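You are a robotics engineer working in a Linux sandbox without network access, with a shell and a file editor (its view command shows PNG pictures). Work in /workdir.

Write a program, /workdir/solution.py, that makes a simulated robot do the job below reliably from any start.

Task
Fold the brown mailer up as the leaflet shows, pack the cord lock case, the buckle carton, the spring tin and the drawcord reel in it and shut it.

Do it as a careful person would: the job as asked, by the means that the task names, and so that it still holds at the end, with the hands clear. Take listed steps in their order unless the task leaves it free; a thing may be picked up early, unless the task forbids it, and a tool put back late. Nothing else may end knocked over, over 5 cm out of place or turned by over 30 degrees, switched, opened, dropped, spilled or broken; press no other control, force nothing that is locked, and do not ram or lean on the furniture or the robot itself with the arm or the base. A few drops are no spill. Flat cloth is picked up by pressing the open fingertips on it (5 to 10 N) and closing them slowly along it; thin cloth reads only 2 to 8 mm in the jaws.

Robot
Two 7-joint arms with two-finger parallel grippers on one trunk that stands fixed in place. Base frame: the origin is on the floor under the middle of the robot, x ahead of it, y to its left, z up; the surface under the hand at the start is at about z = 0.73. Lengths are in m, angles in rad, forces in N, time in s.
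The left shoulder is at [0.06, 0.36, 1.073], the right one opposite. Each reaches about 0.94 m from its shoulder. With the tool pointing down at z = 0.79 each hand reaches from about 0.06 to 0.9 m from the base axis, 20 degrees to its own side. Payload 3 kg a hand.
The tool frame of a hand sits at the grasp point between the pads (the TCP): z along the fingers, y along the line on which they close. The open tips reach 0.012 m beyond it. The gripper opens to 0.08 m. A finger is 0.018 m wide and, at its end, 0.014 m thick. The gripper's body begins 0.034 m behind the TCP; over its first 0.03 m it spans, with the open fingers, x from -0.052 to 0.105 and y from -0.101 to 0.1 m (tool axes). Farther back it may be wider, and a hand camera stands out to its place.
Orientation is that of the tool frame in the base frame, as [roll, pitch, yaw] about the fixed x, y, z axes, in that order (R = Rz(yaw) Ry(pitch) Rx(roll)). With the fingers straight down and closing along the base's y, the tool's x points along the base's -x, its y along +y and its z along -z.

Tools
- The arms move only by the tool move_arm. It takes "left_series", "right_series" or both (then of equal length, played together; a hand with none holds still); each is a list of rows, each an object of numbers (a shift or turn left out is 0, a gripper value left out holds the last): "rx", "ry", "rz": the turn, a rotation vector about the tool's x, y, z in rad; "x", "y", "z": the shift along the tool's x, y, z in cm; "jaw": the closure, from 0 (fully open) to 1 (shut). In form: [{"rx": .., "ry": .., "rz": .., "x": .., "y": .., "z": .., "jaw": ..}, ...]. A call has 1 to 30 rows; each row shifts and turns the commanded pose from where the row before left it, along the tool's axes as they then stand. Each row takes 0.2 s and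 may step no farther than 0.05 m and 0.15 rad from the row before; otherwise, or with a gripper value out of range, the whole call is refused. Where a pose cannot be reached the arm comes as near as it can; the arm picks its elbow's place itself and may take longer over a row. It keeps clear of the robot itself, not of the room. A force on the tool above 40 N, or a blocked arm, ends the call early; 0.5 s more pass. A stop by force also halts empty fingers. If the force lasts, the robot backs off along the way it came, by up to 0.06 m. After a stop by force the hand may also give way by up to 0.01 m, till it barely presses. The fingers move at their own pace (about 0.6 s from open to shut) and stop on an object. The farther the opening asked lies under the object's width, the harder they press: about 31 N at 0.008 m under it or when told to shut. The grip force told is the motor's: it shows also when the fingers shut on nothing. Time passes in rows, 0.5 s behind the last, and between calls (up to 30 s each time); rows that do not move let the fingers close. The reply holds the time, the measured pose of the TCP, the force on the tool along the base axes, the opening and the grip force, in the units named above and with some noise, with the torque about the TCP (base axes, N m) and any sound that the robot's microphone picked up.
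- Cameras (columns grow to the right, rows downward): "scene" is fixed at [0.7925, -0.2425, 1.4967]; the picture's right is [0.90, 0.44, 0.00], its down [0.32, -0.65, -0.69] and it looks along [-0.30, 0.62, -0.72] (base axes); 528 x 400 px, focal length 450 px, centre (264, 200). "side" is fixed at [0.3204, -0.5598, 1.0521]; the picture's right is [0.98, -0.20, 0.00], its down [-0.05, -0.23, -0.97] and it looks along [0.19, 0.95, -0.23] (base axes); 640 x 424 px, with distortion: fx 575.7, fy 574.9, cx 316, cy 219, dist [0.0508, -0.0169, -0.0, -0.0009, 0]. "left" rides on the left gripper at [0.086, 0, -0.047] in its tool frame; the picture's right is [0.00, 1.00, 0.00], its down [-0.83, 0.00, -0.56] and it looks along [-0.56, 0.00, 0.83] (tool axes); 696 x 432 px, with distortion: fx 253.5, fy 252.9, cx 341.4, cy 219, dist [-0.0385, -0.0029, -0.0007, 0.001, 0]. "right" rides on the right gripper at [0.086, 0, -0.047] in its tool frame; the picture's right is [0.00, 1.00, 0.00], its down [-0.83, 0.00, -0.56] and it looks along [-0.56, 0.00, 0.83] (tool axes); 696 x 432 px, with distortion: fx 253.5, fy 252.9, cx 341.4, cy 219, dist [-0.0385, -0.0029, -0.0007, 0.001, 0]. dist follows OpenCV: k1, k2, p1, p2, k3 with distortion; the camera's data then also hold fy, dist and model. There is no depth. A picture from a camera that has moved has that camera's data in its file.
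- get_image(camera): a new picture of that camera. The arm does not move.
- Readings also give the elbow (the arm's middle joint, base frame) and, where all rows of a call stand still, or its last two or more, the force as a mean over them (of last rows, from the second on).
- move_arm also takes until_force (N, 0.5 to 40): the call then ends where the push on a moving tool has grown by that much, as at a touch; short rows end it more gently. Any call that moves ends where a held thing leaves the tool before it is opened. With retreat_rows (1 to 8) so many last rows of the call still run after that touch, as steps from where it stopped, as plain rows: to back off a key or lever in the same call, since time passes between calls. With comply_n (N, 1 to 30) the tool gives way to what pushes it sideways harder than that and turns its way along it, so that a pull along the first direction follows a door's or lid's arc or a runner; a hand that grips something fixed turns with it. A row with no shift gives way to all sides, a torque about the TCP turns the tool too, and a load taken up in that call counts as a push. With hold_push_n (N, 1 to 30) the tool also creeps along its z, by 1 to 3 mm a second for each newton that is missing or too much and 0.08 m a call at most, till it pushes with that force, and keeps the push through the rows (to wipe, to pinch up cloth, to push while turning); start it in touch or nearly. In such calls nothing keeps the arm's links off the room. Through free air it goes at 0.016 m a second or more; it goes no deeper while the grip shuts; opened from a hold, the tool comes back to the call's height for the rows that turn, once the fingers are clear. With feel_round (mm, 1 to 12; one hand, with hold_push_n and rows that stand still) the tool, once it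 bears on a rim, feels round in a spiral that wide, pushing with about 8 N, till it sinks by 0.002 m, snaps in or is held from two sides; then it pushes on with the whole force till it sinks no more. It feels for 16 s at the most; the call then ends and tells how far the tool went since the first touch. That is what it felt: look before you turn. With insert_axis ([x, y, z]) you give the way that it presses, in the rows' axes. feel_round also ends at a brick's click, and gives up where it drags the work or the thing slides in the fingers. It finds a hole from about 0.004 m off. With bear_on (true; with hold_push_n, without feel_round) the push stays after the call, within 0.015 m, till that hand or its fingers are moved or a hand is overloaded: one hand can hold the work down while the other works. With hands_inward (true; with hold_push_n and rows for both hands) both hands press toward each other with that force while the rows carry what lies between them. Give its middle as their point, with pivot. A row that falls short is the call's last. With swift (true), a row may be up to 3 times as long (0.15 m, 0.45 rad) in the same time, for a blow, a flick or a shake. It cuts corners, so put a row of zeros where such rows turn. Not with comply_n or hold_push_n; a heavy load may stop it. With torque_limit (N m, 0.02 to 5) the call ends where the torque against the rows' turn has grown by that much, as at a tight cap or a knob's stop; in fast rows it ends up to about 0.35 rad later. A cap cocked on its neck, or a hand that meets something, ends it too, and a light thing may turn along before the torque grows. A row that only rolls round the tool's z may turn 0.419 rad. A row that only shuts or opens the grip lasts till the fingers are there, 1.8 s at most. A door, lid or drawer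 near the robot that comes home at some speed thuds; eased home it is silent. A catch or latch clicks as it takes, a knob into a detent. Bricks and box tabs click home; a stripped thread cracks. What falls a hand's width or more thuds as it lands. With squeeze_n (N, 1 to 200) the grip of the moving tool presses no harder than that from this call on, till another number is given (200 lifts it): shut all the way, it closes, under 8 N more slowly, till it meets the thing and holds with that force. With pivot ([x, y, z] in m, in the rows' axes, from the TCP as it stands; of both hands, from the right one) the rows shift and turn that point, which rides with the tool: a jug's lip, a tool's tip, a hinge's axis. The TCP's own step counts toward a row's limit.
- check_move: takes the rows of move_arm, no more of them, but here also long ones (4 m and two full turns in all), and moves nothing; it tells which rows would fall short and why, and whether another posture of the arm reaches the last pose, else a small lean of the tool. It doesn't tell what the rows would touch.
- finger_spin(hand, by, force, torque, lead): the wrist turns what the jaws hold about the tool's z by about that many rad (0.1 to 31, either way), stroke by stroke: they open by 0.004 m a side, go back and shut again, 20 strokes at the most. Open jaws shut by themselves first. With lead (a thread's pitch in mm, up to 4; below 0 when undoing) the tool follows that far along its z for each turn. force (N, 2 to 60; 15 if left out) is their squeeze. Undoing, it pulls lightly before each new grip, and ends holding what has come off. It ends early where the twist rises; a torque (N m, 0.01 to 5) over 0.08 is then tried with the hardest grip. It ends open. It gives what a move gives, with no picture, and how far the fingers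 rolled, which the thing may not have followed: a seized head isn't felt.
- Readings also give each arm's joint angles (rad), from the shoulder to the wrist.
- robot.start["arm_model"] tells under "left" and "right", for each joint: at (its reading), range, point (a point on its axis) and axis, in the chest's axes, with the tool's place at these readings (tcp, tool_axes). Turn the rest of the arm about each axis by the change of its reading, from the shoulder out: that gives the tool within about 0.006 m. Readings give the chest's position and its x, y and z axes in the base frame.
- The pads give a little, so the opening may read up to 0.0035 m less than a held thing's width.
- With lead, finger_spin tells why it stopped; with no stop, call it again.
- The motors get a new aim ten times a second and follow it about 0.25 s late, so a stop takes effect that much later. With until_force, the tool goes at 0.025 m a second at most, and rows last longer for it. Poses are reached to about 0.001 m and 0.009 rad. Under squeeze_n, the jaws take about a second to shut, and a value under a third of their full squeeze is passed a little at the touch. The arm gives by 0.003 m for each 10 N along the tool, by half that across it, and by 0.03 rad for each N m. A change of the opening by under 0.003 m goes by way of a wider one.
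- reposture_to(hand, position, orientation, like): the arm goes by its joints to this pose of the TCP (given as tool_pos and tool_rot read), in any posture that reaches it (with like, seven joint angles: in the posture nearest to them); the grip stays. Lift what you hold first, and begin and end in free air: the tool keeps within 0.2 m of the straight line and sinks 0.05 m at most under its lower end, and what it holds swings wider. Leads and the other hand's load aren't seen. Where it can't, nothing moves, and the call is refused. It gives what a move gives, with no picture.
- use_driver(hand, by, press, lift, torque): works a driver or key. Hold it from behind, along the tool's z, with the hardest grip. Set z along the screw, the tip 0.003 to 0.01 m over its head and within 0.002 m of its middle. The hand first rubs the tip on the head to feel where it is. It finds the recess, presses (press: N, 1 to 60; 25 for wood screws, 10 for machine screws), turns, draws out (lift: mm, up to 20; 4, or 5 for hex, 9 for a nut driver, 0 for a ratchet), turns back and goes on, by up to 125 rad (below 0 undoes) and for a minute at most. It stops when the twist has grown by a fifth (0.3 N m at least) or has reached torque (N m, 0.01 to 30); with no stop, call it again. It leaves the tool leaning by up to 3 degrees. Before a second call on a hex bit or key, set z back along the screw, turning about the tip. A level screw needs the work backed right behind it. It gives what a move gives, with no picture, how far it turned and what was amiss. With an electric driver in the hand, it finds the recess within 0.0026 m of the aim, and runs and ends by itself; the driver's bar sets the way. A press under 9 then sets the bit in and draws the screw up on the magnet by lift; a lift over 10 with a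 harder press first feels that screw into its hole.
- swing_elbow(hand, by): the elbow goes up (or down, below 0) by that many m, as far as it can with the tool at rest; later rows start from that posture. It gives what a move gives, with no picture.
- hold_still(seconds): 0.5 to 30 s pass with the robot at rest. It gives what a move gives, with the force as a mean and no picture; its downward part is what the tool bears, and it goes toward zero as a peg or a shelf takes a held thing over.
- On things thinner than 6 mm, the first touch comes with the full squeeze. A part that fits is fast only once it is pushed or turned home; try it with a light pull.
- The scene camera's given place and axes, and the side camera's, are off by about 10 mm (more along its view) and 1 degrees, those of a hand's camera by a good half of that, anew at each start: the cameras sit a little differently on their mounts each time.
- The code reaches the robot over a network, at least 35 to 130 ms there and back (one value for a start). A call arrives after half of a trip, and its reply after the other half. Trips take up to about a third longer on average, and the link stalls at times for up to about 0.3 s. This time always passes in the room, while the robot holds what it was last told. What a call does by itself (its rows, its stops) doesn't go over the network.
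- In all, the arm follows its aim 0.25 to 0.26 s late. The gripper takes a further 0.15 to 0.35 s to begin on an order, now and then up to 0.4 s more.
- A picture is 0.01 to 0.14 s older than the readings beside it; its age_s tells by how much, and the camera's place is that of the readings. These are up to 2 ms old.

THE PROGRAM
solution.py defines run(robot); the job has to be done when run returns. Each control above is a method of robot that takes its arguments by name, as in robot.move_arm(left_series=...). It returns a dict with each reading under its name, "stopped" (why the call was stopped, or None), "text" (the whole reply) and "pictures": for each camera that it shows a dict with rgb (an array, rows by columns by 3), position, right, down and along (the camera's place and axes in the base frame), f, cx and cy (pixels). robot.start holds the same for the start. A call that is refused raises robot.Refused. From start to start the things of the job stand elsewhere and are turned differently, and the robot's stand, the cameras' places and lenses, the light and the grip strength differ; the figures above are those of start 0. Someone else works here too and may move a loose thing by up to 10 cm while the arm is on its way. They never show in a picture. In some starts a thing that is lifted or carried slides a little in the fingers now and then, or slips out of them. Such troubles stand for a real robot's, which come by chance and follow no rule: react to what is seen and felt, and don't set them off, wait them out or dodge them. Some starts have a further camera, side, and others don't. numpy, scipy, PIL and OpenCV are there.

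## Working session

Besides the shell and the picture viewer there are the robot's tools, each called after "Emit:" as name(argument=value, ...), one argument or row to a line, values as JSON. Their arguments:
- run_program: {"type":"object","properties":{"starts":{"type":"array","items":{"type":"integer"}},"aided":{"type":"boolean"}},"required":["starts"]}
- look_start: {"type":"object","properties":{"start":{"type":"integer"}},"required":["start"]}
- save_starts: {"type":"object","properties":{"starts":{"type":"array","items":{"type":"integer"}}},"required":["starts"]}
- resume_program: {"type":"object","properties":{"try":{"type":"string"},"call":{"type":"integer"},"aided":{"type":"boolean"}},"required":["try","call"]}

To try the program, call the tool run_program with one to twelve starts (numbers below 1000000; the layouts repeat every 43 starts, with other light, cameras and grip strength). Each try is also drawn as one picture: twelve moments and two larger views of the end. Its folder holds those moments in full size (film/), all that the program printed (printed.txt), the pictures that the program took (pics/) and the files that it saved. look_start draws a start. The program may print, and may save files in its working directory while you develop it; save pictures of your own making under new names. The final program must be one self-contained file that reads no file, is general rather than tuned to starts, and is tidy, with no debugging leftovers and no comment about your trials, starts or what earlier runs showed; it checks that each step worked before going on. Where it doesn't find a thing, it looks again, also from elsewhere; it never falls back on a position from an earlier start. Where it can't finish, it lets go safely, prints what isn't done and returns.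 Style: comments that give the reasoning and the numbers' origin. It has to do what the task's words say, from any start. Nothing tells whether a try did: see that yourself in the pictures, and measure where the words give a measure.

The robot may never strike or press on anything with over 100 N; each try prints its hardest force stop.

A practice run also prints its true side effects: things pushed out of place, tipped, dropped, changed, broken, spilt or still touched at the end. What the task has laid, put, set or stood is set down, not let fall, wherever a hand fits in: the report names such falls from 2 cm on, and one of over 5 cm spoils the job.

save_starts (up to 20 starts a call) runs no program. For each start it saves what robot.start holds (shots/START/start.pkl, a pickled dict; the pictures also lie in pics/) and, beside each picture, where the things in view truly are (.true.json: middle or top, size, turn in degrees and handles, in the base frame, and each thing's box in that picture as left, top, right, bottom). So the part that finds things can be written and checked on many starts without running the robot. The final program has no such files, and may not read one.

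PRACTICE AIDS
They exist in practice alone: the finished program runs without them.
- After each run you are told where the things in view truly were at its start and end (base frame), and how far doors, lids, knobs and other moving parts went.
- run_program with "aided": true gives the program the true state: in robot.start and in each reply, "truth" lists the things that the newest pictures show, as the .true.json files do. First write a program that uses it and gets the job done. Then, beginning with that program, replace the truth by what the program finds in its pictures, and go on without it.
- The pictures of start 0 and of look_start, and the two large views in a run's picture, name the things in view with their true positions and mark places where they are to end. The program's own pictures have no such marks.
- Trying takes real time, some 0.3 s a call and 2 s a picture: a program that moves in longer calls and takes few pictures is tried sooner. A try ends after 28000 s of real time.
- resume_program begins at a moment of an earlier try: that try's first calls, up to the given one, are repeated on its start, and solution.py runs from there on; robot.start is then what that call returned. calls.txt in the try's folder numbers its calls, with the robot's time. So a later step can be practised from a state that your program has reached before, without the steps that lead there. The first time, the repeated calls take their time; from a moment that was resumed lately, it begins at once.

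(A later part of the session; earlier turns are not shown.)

```bash
cd /workdir; sed -n 298,366p src/g_fold.py; cat src/c_find.py
```

```text
             ([start(a) for a in range(0, 81, 10)], 10),
             ([start(a) for a in (60, 40, 20)] + [moved(start(20), 40, -10, 10), moved(start(20), 60, -20, 60),
                                                  moved(push(28), 35, -10, 50), moved(push(28), 30)], 45),
             ([push(a) for a in range(28, 149, 10)], 10),
             ([push(a) for a in range(138, 57, -20)] + [moved(push(58), 20), moved(push(58), 20, -10, 48)], 45)]
    bot.approach(hand, on_side(SIDE[hand], [w for way, _ in parts for w in way[::2]]))
    for way, step in parts:
        bot.go(hand, on_side(SIDE[hand], way), step=step)


def fold_front_ear(bot, hand):
    """Pinches the ear and turns it about its crease. A push would tip the front wall in and dig the ear into the flap."""
    def grip(angle, opening=None):
        turn = rot(X, 6) @ rot(Z, angle)  # the front wall is kept at 84 degrees, so that the ear rises as it turns
        return vec(90, -55.5, HALF_CARD) + turn @ vec(35, 0, 36), turn @ down(X), opening

    def way(turn):
        rest = bot.state.get(f'{hand} front ear', 0)
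        astride = moved(grip(rest, 40), y=4 - 38 * cos(bot.state['front']))
        return turn(on_side(SIDE[hand], [moved(astride, z=55), astride]
                            + [grip(a) for a in [*np.arange(rest, 142, 8), 142, 142, *range(134, 77, -8)]]
                            + [grip(76, 24)] * 3 + [moved(grip(76), z=55)]))

    bot.set_frame(hand, bot.state)
    turn = min((list, turned_round), key=lambda turn: bot.plan(hand, way(turn)[::3], bot.balls(OTHER[hand]))[1])
    pinch(bot, hand, way(turn), 'front ear')
    bot.go(hand, way(turn)[2:])
    del bot.holding[hand]


def fold_ears(bot, hand):
    for ear, fold in ((f'{hand} back ear', fold_back_ear), (f'{hand} front ear', fold_front_ear)):
        if ear not in bot.settled:
            fold(bot, hand)
            bot.rise(hand)
            bot.check(hand, {ear: (73, 55, 180)})
            bot.settle({ear: 73})


def flap_ramp(angle, tilt, y=-28):
    """The side of the shut fingers, 22 mm from their end, under the tip of the side flap (122 mm long)."""
    tip = vec(93.4, y, HALF_CARD) + rot(Y, -angle) @ vec(122, 0, -HALF_CARD)
    return touching(tip, lean(X, tilt) @ down(X), (-9, 0, TIP - 22), 0)


def flap_peg(x, z, tilt, turn, y):
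    """The shut fingertips with their innermost corner at x and z."""
    R = lean(X, tilt) @ down(rot(Z, -turn) @ X)
    corner = min(TIP_CORNERS @ R.T, key=lambda corner: corner[0])
    return vec(x - corner[0], y, z - corner[2]), R, 0


def raise_flap(bot, hand):
    """The other hand lifts the mailer by 85 mm; this one gets under the side flap, which rises on it as the
    mailer comes down again, and pushes it upright."""
    def holder_at(lift):
        # Aloft, the back wall is let lean back, or the base would hang down.
        return lid_grip(holder, np.interp(lift, [0, 40], [78, 70]), lift)

    holder, side = OTHER[hand], SIDE[hand]
    lifts = vec(85, 80, 73, 65, 55, 45, 35, 25, 15, 7, 0, -3.5)
    heights = np.maximum(0, 0.92 * lifts)
    ramp = [moved(flap_ramp(np.degrees(np.arcsin((heights[0] - z) / 122)), 29, -15), 3, 0, z) for z in heights]
    under = [moved(ramp[0], 28, 0, 40), moved(ramp[0], 28), ramp[0]]
    up = [flap_ramp(a, 35) for a in (44, 50, 56)] + [flap_peg(95 + 98 * cos(a), HALF_CARD + 98 * sin(a), 35, 0, -28)
                                                    for a in range(64, 95, 6)]
    bot.approach(hand, on_side(side, [moved(under[0], z=30)] + under + ramp[::3] + up[::2]))
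    bot.go(holder, [holder_at(z) for z in (3, 20, 85)], step=20, turn=0.1)
    try:


# name: (length, width, height); a round thing has no turn to find.
ITEMS = {'spring tin': (41, 41, 20), 'cord lock case': (64, 44, 22),
         'buckle carton': (62, 40, 21), 'drawcord reel': (42, 42, 21)}
GRID = 1.5


def is_round(name):
    return ITEMS[name][0] == ITEMS[name][1]


def item_looks(name, shot):
    """What tells the item from the table: an image, the height at which the pattern lies, and the least score."""
    if name == 'drawcord reel':
        return np.clip(shot.rosy - 0.3, 0, 0.4) / 0.4, 11, 0.35
    if name == 'spring tin':
        return np.clip(-shot.yellow - 0.15, 0, 0.3) / 0.3, 10, 0.35
    if name == 'cord lock case':
        return np.clip(shot.rosy, -0.1, 0.2) * (np.abs(shot.yellow) < 0.4) / 0.2, 13, 0.15
    return shot.light, 21, 0.08


def item_pattern(name, yaw):
    """A pattern that sums to nought; its positive and negative parts each weigh one."""
    span = np.arange(-33, 34) * GRID
    u = np.abs(span[:, None] * cos(yaw) + span * sin(yaw))
    v = np.abs(span * cos(yaw) - span[:, None] * sin(yaw))
    length, width, _ = ITEMS[name]
    # Distance outside the item's outline.
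    out = np.hypot(u, v) - length / 2 if is_round(name) else np.maximum(u - length / 2, v - width / 2)
    if is_round(name):
        return blur(np.float32((out < 0) / (out < 0).sum() - (out > 12) / (out > 12).sum()), 4)
    if name == 'cord lock case':
        # Two rows of three orange cord locks, 19 mm apart, in a bluish rim.
        high = np.minimum(np.hypot(u, v - 9.5), np.hypot(u - 19, v - 9.5)) < 7
        low = (out > -3) & (out < 4)
    else:
        # A white margin between the darker print and the shade round the carton.
        high = (out < 0) & (out > -6)
        low = ((out > 0) & (out < 7)) | ((u < 22) & (v < 11))
    return blur(np.float32(high / high.sum() - low / low.sum()), 0.7)


def find_item(name, shot, room, state, area):
    """The item's x, y, yaw and score within area = (x from, x to, y from, y to), or None."""
    image, height, least = item_looks(name, shot)
    xs, ys = (np.arange(low - 33 * GRID, high + 34 * GRID, GRID) for low, high in (area[:2], area[2:]))
    view, seen = shot.from_above(np.float32(image), xs, ys, height)
    # The mailer, the leaflet and the table's edge would mislead, and so would the two bright round things.
    seen &= ~shot.on_mailer(state, xs, ys, height) & (xs[:, None] < room.foot(ys) + 20) & (xs[:, None] > room.edge + 5)
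    if is_round(name):
        view = cv2.morphologyEx(view, cv2.MORPH_CLOSE, np.ones((13, 13)))  # fills in the white label
    else:
        bright = np.float32((shot.rosy > 0.5) | (shot.yellow < -0.35))
        seen &= blur(shot.from_above(bright, xs, ys, height)[0], 4) < 0.08
    seen = np.float32(seen)
    # What isn't seen takes the shade of its surroundings.
    view = view * seen + (1 - seen) * blur(view * seen, 8) / np.maximum(blur(seen, 8), 1e-4)
    possible = (cv2.blur(seen, (31, 31)) > 0.85) & room.on_table(xs[:, None], ys, 5)
    yaws = [0] if is_round(name) else np.arange(0, 180, 6)
    scores = np.array([cv2.matchTemplate(view, item_pattern(name, yaw), cv2.TM_CCORR) for yaw in yaws])
    scores *= possible[33:-33, 33:-33]
    k, row, column = np.unravel_index(np.argmax(scores), scores.shape)
    best = scores[k, row, column]
    if best < least:
        return None
    # The middle of the peak is steadier than its top.
    turns = np.arange(-3, 4) if len(yaws) > 1 else np.zeros(1, int)
    near = np.pad(scores, ((0, 0), (5, 5), (5, 5)))[(k + turns) % len(yaws), row:row + 11, column:column + 11]
    weights = np.maximum(near - 0.85 * best, 0)
    dk, dr, dc = ((weights * (i - i.mean())).sum() / weights.sum() for i in np.indices(near.shape))
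    return {'x': xs[row + 33] + dr * GRID, 'y': ys[column + 33] + dc * GRID, 'yaw': 6 * (k + dk), 'score': best}


class Room:
    """What bounds the free table: its front edge, the wall on the left and the leaflet at the back."""

    XS, YS = np.arange(150, 1050, 2.0), np.arange(-450, 850, 2.0)

    def __init__(self, shots, blank):
        xs, ys = self.XS, self.YS
        # The floor is darker than the table, and the wall throws a dark seam some 22 mm before its face.
        ahead = np.hstack([s[:, np.abs(ys - blank['y']) < 350] for s in self.slopes(shots, 0)])
        self.edge = self.line(ahead, xs, 150, blank['x'])
        across = np.vstack([-s[np.abs(xs - self.edge - 200) < 180] for s in self.slopes(shots, 1)])
        self.wall = self.line(across.T, ys, blank['y'] + 250, 850) + 22
        self.feet = self.leaflet_foot(shots, blank)
        # The leaflet is 265 mm high and leans back by 0.6 of its height.
        self.leaflet = np.array([(x + 0.6 * z + 15, y, TABLE + z) for x, y in zip(self.feet[::20], ys[::20])
                                 if x < xs[-1] for z in range(25, 266, 40)]).reshape(-1, 3)

    def slopes(self, shots, axis):
        """Each shot's change of brightness along the axis; NaN where there is card or no view."""
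        for shot in shots:
            light, seen = shot.from_above(shot.light, self.XS, self.YS)
            bare = seen & (shot.from_above(shot.brown, self.XS, self.YS)[0] < 0.5)
            bare = cv2.erode(np.uint8(bare), np.ones((9, 9))) > 0
            yield np.where(bare, np.gradient(blur(light, 1.5), axis=axis), np.nan)

    @staticmethod
    def line(values, places, low, high):
        """The place between low and high where the values are high all along; rows are places."""
        counted = np.isfinite(values).sum(1) > 40
        typical = np.zeros(len(places))
        typical[counted] = np.nanmedian(values[counted], axis=1)
        return float(places[np.argmax(typical * (places > low) * (places < high))])

    def leaflet_foot(self, shots, blank):
        """For each y, where the leaflet stands: 30 mm before the nearest of its brown drawings."""
        xs, ys = self.XS, self.YS
        drawn = np.zeros((len(xs), len(ys)), bool)
        for shot in shots:
            brown, seen = shot.from_above(shot.brown * (shot.rosy > 0.05), xs, ys)
            patches = np.uint8(seen & (brown > 0.7) & ~shot.on_mailer(blank, xs, ys, 0, 15))
            drawn |= cv2.morphologyEx(patches, cv2.MORPH_OPEN, np.ones((13, 13))) > 0
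        drawn &= (xs[:, None] > self.edge + 370) & (ys > self.wall - 720) & (ys < self.wall - 30)
        nearest = np.float32(np.where(drawn.any(0), xs[drawn.argmax(0)] - 30, xs[-1]))
        # The sheet goes on between the drawings and 50 mm beyond them; to the right stands another like it.
        feet = cv2.erode(nearest[None], np.ones((1, 51)))[0]
        right = ys < self.wall - 560
        feet[right] = np.minimum(feet[right], feet[~right][:75].min())
        return feet

    def foot(self, y):
        return np.interp(y, self.YS, self.feet)

    def on_table(self, x, y, margin):
        return (x > self.edge + margin) & (x < self.foot(y) - margin) & (y < self.wall - margin)

    def clearance(self, balls):
        """The least distance to the wall or the leaflet, for each set of balls."""
        centres, radii = balls
        least = (self.wall - centres[:, :, 1] - radii).min(1)
        return np.minimum(least, gap(balls, (self.leaflet, vec(15)))) if len(self.leaflet) else least
```

```bash
cd /workdir; cat src/d_arm.py
```

```text
# ---------------------------------------------------------------- the arms

OTHER = {'left': 'right', 'right': 'left'}
SIDE = {'left': -1, 'right': 1}  # the side of the mailer that each hand works on
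TIP = 12.2  # the fingertips reach this far beyond the TCP; they are 18 wide and 13.5 thick

# The hand as balls in the tool frame (x, y, z, radius): body, camera, wrist and, last, three for the fingers.
HAND = np.array([(0, y, z, r) for y in (-78, -40, 0, 40, 78) for z, r in ((-54, 26), (-78, 31))]
                + [(94, 0, -59, 22), (60, 0, -78, 12), (-40, 0, -60, 22), (0, -68, -122, 30), (0, 90, -100, 20)]
                + [(0, 0, -125, 48), (0, 0, -170, 50), (0, 0, -215, 55), (0, 0, -250, 50)]
                + [(0, 0, -8, 22), (0, -45, -12, 22), (0, 45, -12, 22)], float)
# The balls on the arm: three on its column, two on its shoulder, then upper arm, elbow, forearm and wrist.
LINK_RADII = vec(85, 72, 72, 72, 72, 70, 70, 85, 80, 65, 60, 55, 55, 45, 45, 60)
UPPER_ARM, WRIST, FLANGE, FINGERS = 5, 11, 16, -3  # where these parts begin among an arm's balls


def hand_balls(p, R):
    return p[:, None] + HAND[:, :3] @ R.transpose(0, 2, 1), HAND[:, 3]


def some(balls, first, end):
    return balls[0][:, first:end], balls[1][first:end]


def damped_step(Jt, error):
    return (Jt @ np.linalg.solve(Jt.transpose(0, 2, 1) @ Jt + 4e-4 * np.eye(6), error[:, :, None]))[:, :, 0]


class Arm:
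    """One arm's kinematics in the base frame, for many postures (rows of joint angles) at once."""

    def __init__(self, model, chest, chest_axes):
        C = np.array(chest_axes).T
        self.zero = np.array(model['at'])
        self.low, self.high = np.array(model['range']).T
        self.points, self.tcp = ((np.array(model[key]) @ C.T + chest) * 1000 for key in ('point', 'tcp'))
        self.axes = np.array([unit(C @ axis) for axis in model['axis']])
        self.tool = Rotation.from_matrix(C @ np.array(model['tool_axes']).T).as_matrix()
        self.skew = np.array([np.cross(np.eye(3), axis) for axis in self.axes])

    def forward(self, q):
        """The tool's position and axes, and each joint's point and axis."""
        angles = (q - self.zero)[:, :, None, None]
        turns = np.eye(3) + np.sin(angles) * self.skew + (1 - np.cos(angles)) * (self.skew @ self.skew)
        R, t, points, directions = np.broadcast_to(np.eye(3), (len(q), 3, 3)), np.zeros((len(q), 3)), [], []
        for i in range(7):
            points.append(R @ self.points[i] + t)
            directions.append(R @ self.axes[i])
            R = R @ turns[:, i]
            t = points[-1] - R @ self.points[i]
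        return R @ self.tcp + t, R @ self.tool, np.stack(points, 1), np.stack(directions, 1)

    def solve(self, q, p, R, rounds=4):
        """Damped least squares toward the pose; returns the postures and how far each stays off (mm)."""
        for k in range(rounds + 1):
            at, turned, points, directions = self.forward(q)
            error = np.hstack([(p - at) / 1000, Rotation.from_matrix(R @ turned.transpose(0, 2, 1)).as_rotvec()])
            if k == rounds or np.abs(error).max() < 2e-4:
                break
            Jt = np.concatenate([np.cross(directions, (at[:, None] - points) / 1000), directions], 2)
            change = damped_step(Jt, error)
            # A joint at the end of its range is left out, so that the others make up for it.
            stuck = np.where(change > 0, q >= self.high, q <= self.low)
            if stuck.any():
                change = damped_step(Jt * ~stuck[:, :, None], error)
            q = np.clip(q + change / np.maximum(1, 2 * np.abs(change).max(1, keepdims=True)), self.low, self.high)
        return q, 1000 * np.linalg.norm(error[:, :3], axis=1) + 100 * np.linalg.norm(error[:, 3:], axis=1)

    def postures(self, p, R):
        """Different postures that reach the pose, from seeds with the elbow swung round and the wrist turned."""
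        x, y, _ = p - self.points[0]
        bearing = np.arctan2(y, x) * self.axes[0][2]
        seeds = [[bearing + swing, 0.3, -0.8 * swing, 2.0, 0, 0.8, wrist]
                 for swing in np.arange(-1.6, 1.7, 0.4) for wrist in (-2.9, -0.8, 1.3)]
        q, error = self.solve(np.clip(seeds, self.low, self.high), p, R, 25)
        kept = []
        for posture in q[error < 0.5]:
            if all(np.abs(posture - other).max() > 0.15 for other in kept):
                kept.append(posture)
        return np.array(kept).reshape(-1, 7)

    def balls(self, q):
        """The arm's links, from the shoulder on, and the hand."""
        p, R, points, directions = self.forward(q.reshape(-1, 7))
        shoulder, elbow, wrist = points[:, 1], points[:, 3], points[:, 5]
        forearm = directions[:, 4] * np.sign(np.sum(directions[:, 4] * (wrist - elbow), 1))[:, None]
        links = [shoulder - below * Z for below in (290, 200, 110)] + [shoulder + s * directions[:, 1] for s in (-65, 65)]
        links += [(shoulder + points[:, 2]) / 2, points[:, 2], elbow + 45 * directions[:, 3], elbow - 45 * directions[:, 3],
                  wrist - 280 * forearm, wrist - 200 * forearm]
        links += [wrist - back * forearm + aside * directions[:, 5] for back in (0, 100) for aside in (-55, 55)] + [wrist]
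        centres, radii = hand_balls(p, R)
        return np.concatenate([np.stack(links, 1), centres], 1), np.r_[LINK_RADII, radii]

    def own_clearance(self, balls):
        """The least distance from the trunk, of the links from the table and of the hand from the shoulder."""
        centres, radii = balls
        trunk = np.hypot(centres[:, :, 0] + 30, centres[:, :, 1]) - 40 - radii
        table = centres[:, :, 2] - TABLE - 20 - radii
        shoulder = np.linalg.norm(centres - vec(*self.points[0, :2], 1000), axis=2) - 90 - radii
        return np.hstack([trunk[:, UPPER_ARM:], table[:, UPPER_ARM:FLANGE], shoulder[:, WRIST:]]).min(1)


UNREACHABLE = 100  # the cost of a way that no posture can follow


def passed(start, goal):
    """The postures that a swing passes, for each row of starts and goals."""
    return start[:, None] + (goal - start)[:, None] * np.linspace(0.08, 0.92, 11)[:, None]


class Hands:
    """Moves the hands along waypoints, which are given in each hand's own frame of work."""

    def __init__(self, robot):
        self.robot, self.reply = robot, robot.start
        start = robot.start
        self.arm = {hand: Arm(start['arm_model'][hand], start['chest position'], start['chest axes']) for hand in OTHER}
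        # Rows are steps from the commanded pose, so that pose is kept track of.
        self.aim = {hand: self.measured(hand) for hand in OTHER}
        self.came_from = dict(self.aim)  # where the last swing ended: a way out if the hand is held up
        self.frame = {hand: (np.eye(3), TABLE * Z) for hand in OTHER}
        self.room = None
        self.high = 200  # the height at which the hands travel
        self.clicks = 0
        self.shunned = {hand: [] for hand in OTHER}  # postures in which the arm was held up

    # ---- readings

    def measured(self, hand):
        return (np.array(self.reply[hand + '_tool_pos']) * 1000,
                Rotation.from_euler('xyz', self.reply[hand + '_tool_rot']).as_matrix())

    def joints(self, hand):
        return np.array([self.reply[hand + '_joint angles']])

    def balls(self, hand):
        return self.arm[hand].balls(self.joints(hand))

    def width(self, hand):
        return self.reply[hand + '_width'] * 1000

    def force(self, hand):
        return self.frame[hand][0].T @ self.reply[hand + '_ft_force']

    def to_base(self, hand, waypoint):
        R, t = self.frame[hand]
        return t + R @ waypoint[0], R @ waypoint[1]

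    def to_frame(self, hand, pose):
        R, t = self.frame[hand]
        return R.T @ (pose[0] - t), R.T @ pose[1]

    def pose(self, hand):
        return self.to_frame(hand, self.aim[hand])

    def short(self, hand):
        """How far the hand is held back from its commanded place."""
        return self.to_frame(hand, self.measured(hand))[0] - self.pose(hand)[0]

    def set_frame(self, hand, place):
        self.frame[hand] = rot(Z, place['yaw']), vec(place['x'], place['y'], TABLE)

    # ---- straight moves

    def rows(self, ways, step, turn):
        """For each row: the number of the waypoint it leads to, each hand's row, and where the hands then are."""
        rows, at = [], {hand: self.aim[hand] for hand in ways}
        for number, waypoints in enumerate(zip(*ways.values())):
            goals = [self.to_base(hand, waypoint) for hand, waypoint in zip(ways, waypoints)]
            count = max(len(between(at[hand], goal, step, turn)) for hand, goal in zip(ways, goals))
            for poses in zip(*[between(at[hand], goal, step, turn, count) for hand, goal in zip(ways, goals)]):
                row = {}
                for hand, waypoint, pose in zip(ways, waypoints, poses):
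                    (p, R), at[hand] = at[hand], pose
                    values = np.r_[R.T @ (pose[0] - p) / 10, Rotation.from_matrix(R.T @ pose[1]).as_rotvec()]
                    row[hand] = dict(zip(('x', 'y', 'z', 'rx', 'ry', 'rz'), values.tolist()))
                    if len(waypoint) > 2 and waypoint[2] is not None:
                        row[hand]['jaw'] = float(np.clip(1 - waypoint[2] / 80, 0, 1))
                rows.append((number, row, dict(at)))
        return rows

    def together(self, ways, step=45, turn=0.145, again=2, **options):
        """Moves each given hand along its way, at most step mm and turn rad to a row."""
        rows = self.rows(ways, step, turn)
        for first in range(0, len(rows), 30):
            part = rows[first:first + 30]
            if 'left' in ways and self.room:
                self.keep_elbow_off_wall([at['left'] for _, _, at in part])
            self.reply = self.robot.move_arm(**{hand + '_series': [row[hand] for _, row, _ in part] for hand in ways},
                                             **options)
            self.clicks += self.reply['text'].count('click')
            self.aim.update(part[-1][2])
            if self.reply['stopped']:
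                return self.after_stop(ways, part, step, turn, again, options)
        for hand in ways:
            if np.linalg.norm(self.short(hand)) > 14:
                self.take_aim(ways)
                self.shun([hand])
                raise Trouble(f'the {hand} hand fell short')

    def keep_elbow_off_wall(self, poses):
        """The elbow drifts as the hand moves. Where it would meet the wall, it is first swung up and away."""
        for _ in range(6):
            series = [self.joints('left')]
            for pose in poses:
                series.append(self.arm['left'].solve(series[-1], *pose)[0])
            clearance = self.room.clearance(some(self.arm['left'].balls(np.vstack(series)), UPPER_ARM, WRIST))
            if clearance.min() > min(3, clearance[0] - 1):
                return
            self.reply = self.robot.swing_elbow(hand='left', by=0.012)
        self.shun(['left'])
        raise Trouble('the left elbow would meet the wall')

    def shun(self, hands):
        for hand in hands:
            self.shunned[hand].append(self.joints(hand))

    def take_aim(self, hands):
        self.aim.update({hand: self.measured(hand) for hand in hands})

    def after_stop(self, ways, part, step, turn, again, options):
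        """A stop sets the commanded poses to where the hands are. A jolt passes, so the move is taken up again."""
        why, meant = self.reply['stopped'], dict(self.aim)
        self.take_aim(OTHER)
        if 'blocked' in why:
            self.shun(ways)
        # Card that gives way in the jaws is reported as having left them.
        passing = 'force' in why or ('left the tool' in why and all(self.width(hand) > 1.5 for hand in ways))
        if not (again and passing):
            raise Trouble(why)
        row = re.search(r'row (\d+)', why)
        number = min(part[:int(row[1])] if row else part,
                     key=lambda row: sum(np.linalg.norm(row[2][hand][0] - self.aim[hand][0]) for hand in ways))[0]
        for hand in set(OTHER) - set(ways):
            if np.linalg.norm(meant[hand][0] - self.aim[hand][0]) > 3:
                self.go(hand, [self.to_frame(hand, meant[hand])], step=4, again=0)
        self.together({hand: way[number:] for hand, way in ways.items()}, step, turn, again - 1, **options)

    def go(self, hand, way, **options):
        self.together({hand: way}, **options)

    def grip(self, hand, opening, squeeze=200):
        self.go(hand, [(*self.pose(hand), opening)], squeeze_n=squeeze)

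    def shift(self, hand, *shifts, **options):
        p, R = self.pose(hand)
        self.go(hand, [(p + shift, R) for shift in np.cumsum(shifts, axis=0)], **options)

    def press(self, hand, newtons):
        """Sinks till the hand bears on the work with about this force; the arm gives by 1 mm for each 3 N or so."""
        for _ in range(4):
            missing = newtons - self.force(hand)[2]
            depth = min(5, missing / 3.3, 12 - self.short(hand)[2])
            if depth < 1:
                return
            self.shift(hand, -depth * Z, 0 * Z, step=2)

    def rise(self, hand):
        """Straight up, and upright once it is clear: leaning, the wrist might come too near the shoulder."""
        p, R = self.pose(hand)
        if p[2] < self.high - 1:
            try:
                self.go(hand, [(vec(p[0], p[1], min(p[2] + 45, self.high)), R), self.over((p, R))])
            except Trouble:
                self.go(hand, [self.to_frame(hand, self.came_from[hand])])

    def wait(self, seconds):
        self.reply = self.robot.hold_still(seconds=seconds)

    # ---- choosing postures
    # Straight moves keep the posture that they begin in, so each way begins with a swing to the
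    # posture that follows it best: clear of the joints' limits, the room and the other arm.

    def over(self, waypoint):
        return vec(*waypoint[0][:2], max(self.high, waypoint[0][2])), upright(waypoint[1])

    def crowding(self, hand, q, others):
        """The cost of coming near anything, for each series of postures."""
        balls = self.arm[hand].balls(q)
        cost = np.maximum(0, 20 - self.arm[hand].own_clearance(balls)) ** 2 / 60
        if self.room:
            # The robot keeps clear of itself, but not of the room.
            clearance = self.room.clearance(some(balls, UPPER_ARM, FINGERS))
            cost += np.maximum(0, 25 - clearance) ** 2 / 60 + UNREACHABLE * (clearance < -5)
        if others:
            # It stops at a gap of 5 mm or less between these balls.
            apart = gap(balls, others)
            cost += np.maximum(0, 40 - apart) ** 2 / 200 + 1.5 * np.maximum(0, 14 - apart)
        return cost.reshape(len(q), -1).max(1)

    def plan(self, hand, way, others=None, leave_room=None):
        """The best series of postures for the way, beginning and ending above it, and its cost.

        others: balls to keep clear of all the way; leave_room: balls that the other arm sweeps afterward.
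        """
        arm, at = self.arm[hand], self.to_base(hand, self.over(way[0]))
        series = [arm.postures(*at)]
        if not len(series[0]):
            return None, np.inf
        cost = np.zeros(len(series[0]))
        ends = []
        for waypoint in [*way, backed_off(way[-1]), self.over(backed_off(way[-1]))]:
            for at in between(at, self.to_base(hand, waypoint), 60, 0.25):
                q, error = arm.solve(series[-1], *at)
                cost = np.maximum(cost, np.where(error > 1, UNREACHABLE + error, 0))
                series.append(q)
            ends.append(len(series) - 1)
        q, now = np.stack(series, 1), self.joints(hand)
        slack = np.minimum(q - arm.low, arm.high - q).min(1)
        cost += 200 * (np.maximum(0, 0.25 - slack) ** 2).sum(1)
        # A joint that jumps tells of a singular pose; the arm itself tends to keep its third joint near 0.
        cost += 20 * np.maximum(0, np.abs(np.diff(q, axis=1)).max((1, 2)) - 0.45) + 2 * np.abs(q[:, :, 2]).mean(1)
        # With the wrist straight, the elbow has to swing to turn the hand, and it is hard to tell how far.
        cost += 20 * np.maximum(0, 0.3 - np.abs(q[:, :, 5]).min(1))
        cost += 10 * sum(np.abs(q - bad).max(2).min(1) < 0.3 for bad in self.shunned[hand])
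        # A crowded swing to the start counts for little, since a detour can be taken.
        cost += 0.2 * np.abs(q[:, 0] - now).max(1) + np.minimum(4, self.crowding(hand, passed(now, q[:, 0]), others))
        cost += self.crowding(hand, q, others)
        if leave_room:
            cost += self.crowding(hand, q[:, ends[-3], None], leave_room)
        return q[np.argmin(cost)], cost.min()

    def detour(self, hand, goal, others):
        """The postures to swing through: the goal, and before it one raised or turned aside if that gives more room."""
        arm, now, goal = self.arm[hand], self.joints(hand), goal[None]
        direct = self.crowding(hand, passed(now, goal), others)[0]
        if direct < 1.5:
            return goal
        vias = [now[0] + share * (goal - now)[0] + vec(turn, -lift, 0, bend, 0, 0, 0) for share in (0, 0.5, 1)
                for turn in (-0.7, 0, 0.7) for lift in (0, 0.4, 0.8) for bend in (-0.5, 0, 0.4)]
        vias = np.clip(vias, arm.low + 0.1, arm.high - 0.1)
        q = np.hstack([passed(now, vias), vias[:, None], passed(vias, goal)])
        lowest = arm.forward(q.reshape(-1, 7))[0][:, 2].reshape(len(q), -1).min(1) - TABLE
        cost = 1 + self.crowding(hand, q, others) + np.maximum(0, self.high - 30 - lowest)
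        if min(direct, cost.min()) > UNREACHABLE:
            raise Trouble(f'the {hand} arm has no room to swing')
        return goal if direct < cost.min() else np.vstack([vias[np.argmin(cost)], goal])

    def swing(self, hand, way, leave_room=None):
        """Brings the hand above the way's start."""
        self.rise(hand)
        others = self.balls(OTHER[hand])
        series, cost = self.plan(hand, way, others, leave_room)
        if cost > UNREACHABLE:
            raise Trouble(f'the {hand} arm cannot reach')
        postures = self.detour(hand, series[0], others)
        for q, p, R in zip(postures, *self.arm[hand].forward(postures)[:2]):
            self.reply = self.robot.reposture_to(hand=hand, position=(p / 1000).tolist(), like=q.tolist(),
                                                 orientation=Rotation.from_matrix(R).as_euler('xyz').tolist())
            self.aim[hand] = self.came_from[hand] = p, R
            if self.reply['stopped']:
                self.take_aim(OTHER)
                raise Trouble(self.reply['stopped'])

    def sweep(self, hand, way):
        """The balls that the arm would sweep along the way."""
        q, _ = self.plan(hand, way)
        return None if q is None else self.arm[hand].balls(q)
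```

```bash
cd /workdir; cat src/e_bot.py src/f_items.py
```

```text
# ---------------------------------------------------------------- hands and eyes together

ROOM = {'x': 0, 'y': 0, 'yaw': 0}  # the base frame, as a frame of work
FITS = 0.6  # a right fit has at least this share of the mailer's outline on an edge in the picture


def distance(a, b):
    return np.hypot(a['x'] - b['x'], a['y'] - b['y'])


def near(a, b, reach, turn):
    return distance(a, b) < reach and abs(wrap(a['yaw'] - b['yaw'])) < turn


def fit_mailer(shots, state, loose, doubt):
    """The state that fits the shots, and how well. The loose creases may be 5 degrees off, those in doubt more."""
    spread = {**dict.fromkeys(loose, 5), 'x': 12, 'y': 12, 'yaw': 4, **doubt}
    fit = fine_fit(shots, state, spread)
    if doubt or fit[1] < 0.8:
        # A wall that leans toward the camera looks much like one that leans away, so the state that is
        # expected stands unless another fits clearly better.
        other = fine_fit(shots, rough_fit(shots, state, {k: v / 2 for k, v in spread.items()}, 3)[0], spread)
        if other[1] > fit[1] + 0.03 or overlap(shots, other[0]) > overlap(shots, fit[0]) + 60:
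            fit = other
    if fit[1] < FITS:
        # Someone may have moved it by 100 mm.
        shifts = range(-120, 121, 30)
        starts = [{**state, 'x': state['x'] + x, 'y': state['y'] + y, 'yaw': state['yaw'] + yaw}
                  for x in shifts for y in shifts for yaw in range(-45, 46, 15)]
        for start in sorted(starts, key=lambda start: -overlap(shots, start))[:3]:
            start = rough_fit(shots, start, {'x': 16, 'y': 16, 'yaw': 8}, 3)[0]
            fit = max(fit, fine_fit(shots, rough_fit(shots, start, spread, 3)[0], spread), key=lambda fit: fit[1])
    return fit


class Bot(Hands):
    """Keeps track of the mailer, the items and what each hand holds."""

    def __init__(self, robot):
        super().__init__(robot)
        self.mount = {hand: np.zeros(6) for hand in OTHER}
        self.state, self.items, self.holding, self.packed = None, {}, {}, []
        self.settled = set()  # creases that are held in place or hidden, and so no longer looked for
        self.first_place = self.place = None

    def shot(self, hand, picture=None):
        picture = picture or self.robot.get_image(camera=hand)['pictures'][hand]
        (p, R), half = self.measured(hand), self.width(hand) / 2
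        fingers = [(p + R @ vec(0, side * (half + y), z), radius)
                   for side in (-1, 1) for y, z, radius in ((7, 3, 19), (10, -14, 21), (14, -30, 24))]
        centres, radii = self.balls(OTHER[hand])
        return Shot(picture, self.mount[hand], fingers + list(zip(centres[0], radii)))

    def expect(self, values):
        self.state = {**self.state, **values}
        # A swing may sink by 50 mm, and the fingertips are to pass 20 mm above the card.
        self.high = max(200, in_room(CORNERS, self.state)[:, 2].max() - TABLE + TIP + 70)

    def settle(self, angles):
        self.expect(angles)
        self.settled.update(angles)

    def loose(self):
        return [name for name in self.state if name in PANELS and name not in self.settled]

    def look(self, hands, doubt=None):
        """Finds the mailer anew with these hands' cameras; their frames of work follow it."""
        state, share = fit_mailer([self.shot(hand) for hand in hands], self.state, self.loose(), doubt or {})
        if share < FITS:
            raise Trouble('the mailer does not look as it should')
        self.expect(state)
        for hand in hands:
            self.set_frame(hand, state)

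    def check(self, hand, creases):
        """Looks whether the creases rest as they should; each comes with its usual, least and greatest angle."""
        self.expect({name: angles[0] for name, angles in creases.items()})
        self.look([hand], {name: 30 for name in creases})
        for name, (_, least, greatest) in creases.items():
            if not least < self.state[name] < greatest:
                raise Trouble(f'the {name} stands at {self.state[name]:.0f} degrees')

    def clear_for(self, hand, way):
        """Parks the other hand if it is idle and in the way."""
        other = OTHER[hand]
        if other not in self.holding and self.plan(hand, way, self.balls(other))[1] > self.plan(hand, way)[1] + 1:
            self.park(other, self.sweep(hand, way))

    def approach(self, hand, way, leave_room=None):
        """Takes the hand to the way's start, with a last look from above it."""
        self.release(hand)
        self.set_frame(hand, self.state)
        self.clear_for(hand, way)
        self.swing(hand, way, leave_room)
        before = self.state
        self.look([hand])
        if not near(before, self.state, 20, 6):
            raise Trouble('the mailer has moved')
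        self.go(hand, way[:1])

    def park(self, hand, leave_room=None):
        """Draws the hand back to its own side."""
        self.release(hand)
        self.set_frame(hand, ROOM)
        y = min(480, self.room.wall - 150) if hand == 'left' else -380
        ways = [[(vec(x, y, z), down(camera))] for x, z, camera in ((320, 380, -X), (330, 560, -X), (640, 420, -X))]
        others = self.balls(OTHER[hand])
        self.swing(hand, min(ways, key=lambda way: self.plan(hand, way, others, leave_room)[1]), leave_room)

    def release(self, hand):
        """Takes the push off a held wall, opens and backs off along the fingers."""
        if self.holding.pop(hand, None):
            p, R = self.pose(hand)
            p, opening = p + 5 * Z, min(80, max(50, self.width(hand) + 14))
            self.go(hand, [(p, R, opening)] * 4 + [backed_off((p, R))], step=25)

    def let_go(self):
        """Frees both hands, whatever they were at."""
        for hand in OTHER:
            try:
                if self.pose(hand)[0][2] < self.high - 1:
                    self.holding[hand] = 'something'
                self.release(hand)
                self.rise(hand)
            except (Trouble, self.robot.Refused):
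                self.take_aim(OTHER)

    def look_from_both_sides(self):
        for hand in OTHER:
            self.set_frame(hand, self.place)
            way = on_side(SIDE[hand], [(vec(200, -10, 310), down(X))])
            self.clear_for(hand, way)
            self.swing(hand, way)
        self.look(OTHER, dict.fromkeys(self.loose(), 30))

    # ---- the items

    def table_area(self):
        return self.room.edge, 950, self.place['y'] - 150, self.room.wall

    def spot(self, name, shots, area):
        """Notes the item's place, if any of the shots shows it."""
        found = [find_item(name, shot, self.room, self.state, area) for shot in shots]
        found = [item for item in found if item]
        if found:
            self.items[name] = max(found, key=lambda item: item['score'])
        return bool(found)

    def search(self, name):
        """Looks for the item from one place after another."""
        self.release('left')
        self.set_frame('left', ROOM)
        x, y = self.room.edge, self.room.wall
        for place, camera in (((x + 130, y - 200), -X), ((x + 300, y - 130), Y), ((x + 300, y - 300), -Y),
                              ((x + 130, y - 450), -X)):
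            way = [(vec(*place, 310), down(camera))]
            self.clear_for('left', way)
            self.swing('left', way)
            if self.spot(name, [self.shot('left')], self.table_area()):
                return
        raise Trouble(f'the {name} is nowhere to be seen')


def survey(bot):
    """Finds the blank, the room and the items, and sets the hand cameras right.

    A camera's offset on its mount turns with the hand, so views from opposite sides tell it.
    """
    shots = [bot.shot(hand) for hand in OTHER]
    blank = find_blank(shots)
    if blank is None:
        raise Trouble('no blank in sight')
    bot.room = Room(shots, blank)
    middle = vec(blank['x'] - 54 * sin(blank['yaw']), blank['y'] + 54 * cos(blank['yaw']), 0)
    middle = np.minimum(middle, vec(min(510, bot.room.foot(middle[1]) - 200), 130, 0))  # within both arms' reach
    for hand, offset, camera in (('right', vec(0, 60, 310), Y), ('right', vec(0, -90, 220), -Y),
                                 ('right', vec(-30, -300, 310), -Y), ('left', vec(0, 90, 220), Y),
                                 ('left', vec(0, -10, 310), -Y)):
        bot.set_frame(hand, ROOM)
        bot.swing(hand, [(middle + offset, down(camera))])
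        shots.append(bot.shot(hand))
    bot.swing('left', [(vec(bot.room.edge + 150, bot.room.wall - 210, 310), down(-X))])
    shots.append(bot.shot('left'))
    blank, share = find_blank(shots[2:]) or blank, 0
    for _ in range(2):
        blank, share = fine_fit(shots, blank, {'x': 50, 'y': 50, 'yaw': 20}, list(bot.mount.values()))
    if share < 0.75:
        for mount in bot.mount.values():
            mount[:] = 0
        raise Trouble('the views of the blank do not agree')
    bot.state, bot.room = blank, Room(shots, blank)
    # The mailer is worked on with its lid away from the robot, 520 mm from the wall: that leaves the left arm
    # and the items their room. The arms have most play 490 mm ahead. Lying flat it needs 335 mm to the leaflet.
    y = bot.room.wall - 520
    foot = bot.room.foot(y + vec(-130, -60, 0, 60, 130)).min()
    x = min(max(490, bot.room.edge + 135), foot - 200)
    bot.place = {'x': x, 'y': y, 'yaw': -90}
    bot.first_place = {**bot.place, 'x': min(max(420, bot.room.edge + 35), foot - 335)}
    for name in ITEMS:
        if not bot.spot(name, [shots[0], shots[-1]], bot.table_area()):
            bot.search(name)


# ---------------------------------------------------------------- handling the items
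# The left hand does this, since the items lie on its side. A grasp is given in the item's
# frame (x along its length) as the tool's axes and the width that the jaws will read.

GRASP_HEIGHT = 11 + TIP  # the fingertips reach halfway down an item
CARRY_HEIGHT = 45 + TIP  # it is carried 12 mm above the others, so that it has not far to fall


def grasp_pose(item, grasp, height):
    """A leaning hand aims its fingertips at the item, not its TCP."""
    R = rot(Z, item['yaw']) @ grasp[0]
    return vec(item['x'] - 18 * R[0, 2], item['y'] - 18 * R[1, 2], TABLE + height), R


def at_item(bot, item, grasp, height):
    """The waypoint, in the left hand's frame of work, that has this grasp over the item."""
    return bot.to_frame('left', grasp_pose(item, grasp, height))


def reach_of(name):
    length, width, _ = ITEMS[name]
    return length / 2 if is_round(name) else np.hypot(length, width) / 2


def outline_of(name, item):
    length, width, _ = ITEMS[name]
    angles = np.arange(0, 360, 15)
    ring = np.column_stack([cos(angles), sin(angles), 0 * angles])
    ring = ring if is_round(name) else ring / np.abs(ring).max(1, keepdims=True)
    return (ring * vec(length, width, 0) / 2) @ rot(Z, item['yaw']).T + vec(item['x'], item['y'], TABLE + 20)


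def grasp_margin(bot, name, grasp):
    """How much room the hand has at this grasp: from the wall, the leaflet, the mailer, the other items
    and the end of its reach (the wrist, 215 mm behind the TCP, gets 790 mm from the shoulder)."""
    p, R = grasp_pose(bot.items[name], grasp, GRASP_HEIGHT)
    body = some(hand_balls(p[None], R[None]), 0, FINGERS)
    around = np.vstack([outline_of(other, place) for other, place in bot.items.items() if other != name]
                       + [in_room(EDGE_POINTS, bot.state)])
    margin = min(bot.room.clearance(body)[0], gap(body, (around, vec(0)))[0],
                 765 - np.hypot(*(p - 215 * R[:, 2] - bot.arm['left'].points[0])[:2]))
    x, y, _ = np.abs((around - p) @ upright(R)).T
    # The fingers stand 8 mm off the item and are 13.5 mm thick; 5 mm from them is as good as 10 from a wall.
    return min(margin, 5 + np.maximum(x - 9, y - grasp[1] / 2 - 21.5).min())


def plain_grasps(name):
    """Upright, across the length: the way the item goes into the mailer."""
    return [(down(rot(Z, turn) @ Y), ITEMS[name][0]) for turn in range(0, 360, 30 if is_round(name) else 180)]


def awkward_grasps(name):
    """Also across the width, askew (the jaws turn the item straight) and leaning."""
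    length, width, _ = ITEMS[name]
    turns = range(0, 360, 15) if is_round(name) else [t + d for t in range(0, 360, 90) for d in (0, -15, 15)]
    return [(rot(Z, turn) @ lean(Y, tilt) @ down(Y), length if abs(cos(turn)) > 0.7 else width)
            for turn in turns for tilt in (0, -15, 15, -30, 28)]


def pick(bot, name, grasps, onward):
    """Takes the item with the grasp that suits both it and the way onward(grasp); returns that grasp."""
    def way(grasp):
        item = bot.items[name]
        clear = {**item, 'x': min(item['x'], 740), 'y': min(item['y'], bot.room.wall - 130)}  # where the hand can turn
        return [at_item(bot, place, grasp, z) for place, z in
                ((clear, 150), (item, 130), (item, GRASP_HEIGHT), (item, CARRY_HEIGHT), (clear, CARRY_HEIGHT))] + onward(grasp)

    def effort(grasp):
        return max(0, 15 - grasp_margin(bot, name, grasp)) + 4 * np.linalg.norm(grasp[0][:2, 2])

    bot.release('left')
    for _ in range(3):
        grasp = min(sorted(grasps, key=effort)[:6], key=lambda grasp: effort(grasp) + bot.plan('left', way(grasp))[1])
        bot.clear_for('left', way(grasp))
        bot.swing('left', way(grasp))
        bot.go('left', [(*w, min(80, grasp[1] + 16)) for w in way(grasp)[:2]])
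        # A last look from close by, since someone may have moved it.
        was = bot.items[name]
        if not bot.spot(name, [bot.shot('left')], (was['x'] - 110, was['x'] + 110, was['y'] - 110, was['y'] + 110)):
            del bot.items[name]
            raise Trouble(f'the {name} is no longer there')
        item = bot.items[name]
        item['yaw'] = was['yaw'] + wrap(2 * (item['yaw'] - was['yaw'])) / 2
        if near(was, item, 15, 15):
            break
    else:
        raise Trouble(f'the {name} does not stay put')
    above, low, *lifted = way(grasp)[1:5]
    bot.go('left', [above, moved(low, z=30)])
    bot.go('left', [low], step=8, again=0)
    bot.grip('left', 0)
    if abs(bot.width('left') - grasp[1]) > 6:
        raise Trouble(f'the {name} is not in the jaws')
    bot.go('left', lifted, step=18)
    return grasp


def still_held(bot, name, grasp):
    if abs(bot.width('left') - grasp[1]) > 6:
        raise Trouble(f'the {name} has slipped out')


def swept_by_blank(bot):
    """Level points that the blank passes over on its way to the place of work."""
    if bot.state.get('back', 0) > 40:
        return in_room(EDGE_POINTS, bot.state)[:, :2]
    places = carry_places(bot.state, bot.first_place) + carry_places(bot.first_place, bot.place)
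    points = [in_room(EDGE_POINTS, place)[::6, :2] for place in places]
    # The camera of the hand that holds the lid down comes low beside it.
    return np.vstack(points + [vec(bot.first_place['x'] + 165, bot.first_place['y'] + 190)])


def badly_placed(bot, name, swept):
    item = bot.items[name]
    return (np.hypot(*(swept - (item['x'], item['y'])).T).min() < reach_of(name) + 8
            or max(grasp_margin(bot, name, grasp) for grasp in plain_grasps(name)) < 8)


def free_spot(bot, name, swept):
    """A place with room all round, where the item can lie with its length ahead."""
    def worth(spot):
        others = [distance(spot, item) for other, item in bot.items.items() if other != name]
        clear = np.hypot(*(swept - (spot['x'], spot['y'])).T).min()
        return min(others + [115, 2 * clear]) - 0.03 * distance(spot, bot.items[name])

    room = bot.room
    return max(({'x': x, 'y': y, 'yaw': 0} for x in np.arange(max(room.edge + 50, 380), 760, 15)
                for y in np.arange(bot.place['y'] + 200, room.wall - 124, 15)
                if x < room.foot(y + vec(-50, 0, 50)).min() - 100), key=worth)


def shift_item(bot, name, swept):
    """Sets the item down in a free place."""
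    spot = free_spot(bot, name, swept)

    def onward(grasp):
        item = bot.items[name]
        ahead = np.degrees(np.arctan2(grasp[0][1, 1], grasp[0][0, 1]))
        askew = wrap(4 * ahead) / 4
        yaw = item['yaw'] + wrap(2 * (-(ahead if is_round(name) else askew) - item['yaw'])) / 2
        return [at_item(bot, {**spot, 'yaw': yaw}, grasp, z) for z in (CARRY_HEIGHT, GRASP_HEIGHT + 1)]

    bot.set_frame('left', ROOM)
    grasp = pick(bot, name, awkward_grasps(name), onward)
    way = onward(grasp)
    bot.go('left', way[:-1], step=35)
    bot.go('left', way[-1:], step=9, again=0)
    still_held(bot, name, grasp)
    bot.grip('left', min(80, grasp[1] + 14))
    bot.rise('left')
    bot.items[name] = spot


def find_missing(bot, names):
    for name in names:
        if name not in bot.items:
            bot.search(name)


def make_room(bot):
    """Moves the items that lie where the blank is to go, or where they are hard to grasp."""
    find_missing(bot, ITEMS)
    swept = swept_by_blank(bot)
    for name in ITEMS:
        if badly_placed(bot, name, swept):
            shift_item(bot, name, swept)


# Two rows, seen from the front wall. The upright lid keeps the hand from the back row, so an item for it is set
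# down in the middle and pushed. name: where it is set down, and the fingers' x, y and opening as they push it.
PACKING = {'spring tin': ((33, -4), [(33, -38, 14), (33, -32, 14), (47, -3, 14)]),
           'cord lock case': ((-22, -6), [(-22, -41, 20), (-22, -3, 20)]),
           'buckle carton': ((23, -23), [(-26, -23, 0), (-5, -23, 0)]),
           'drawcord reel': ((-33, -23), [])}


def fingers(x, y, z, opening=None):
    """Upright in the mailer, closing along its length; z is the fingertips' height."""
    return vec(x, y, z + TIP), down(-Y), opening


def put_in(bot, name, x, y):
    def onward(grasp):
        # Round the lid's left wing, then over the wall (61 mm) in front of the lid.
        p, R = at_item(bot, bot.items[name], grasp, CARRY_HEIGHT)
        return [(vec(-270, np.clip(p[1], -60, 120), p[2]), R), fingers(-270, -22, 45), fingers(-160, -22, 45),
                fingers(-160, -22, 85), fingers(x, -22, 85), fingers(x, y, 66), fingers(x, y, 30), fingers(x, y, 18)]

    bring(bot, bot.place)
    find_missing(bot, [name])
    if max(grasp_margin(bot, name, grasp) for grasp in plain_grasps(name)) < 3:
        shift_item(bot, name, swept_by_blank(bot))
    bot.set_frame('left', bot.state)
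    grasp = pick(bot, name, plain_grasps(name), onward)
    way = onward(grasp)
    del bot.items[name]
    bot.go('left', way[:-2], step=35)
    # The hand's body clears the walls by 3 mm with the fingertips at 18; the item is then 4 mm above the base.
    bot.go('left', way[-2:], step=9, again=0)
    still_held(bot, name, grasp)
    bot.grip('left', grasp[1] + 6)
    bot.packed.append(name)


def pack(bot, name):
    (x, y), pushes = PACKING[name]
    if name in bot.packed:
        bot.approach('left', [fingers(x, -22, 90)])
    else:
        put_in(bot, name, x, y)
    # The fingertips pass over the item at 32 and push it at 18.
    way = [fingers(x, y, 32)]
    if pushes:
        way += [fingers(*pushes[0][:2], 32, pushes[0][2])] * 3 + [fingers(*p[:2], 18, p[2]) for p in pushes]
    bot.go('left', way, step=12)
    p, R = bot.pose('left')
    bot.go('left', [(p + vec(0, -3, 15), R), (vec(p[0], -22, 90), R), (vec(p[0], -30, bot.high), R)])
    bot.look(['left'])
```

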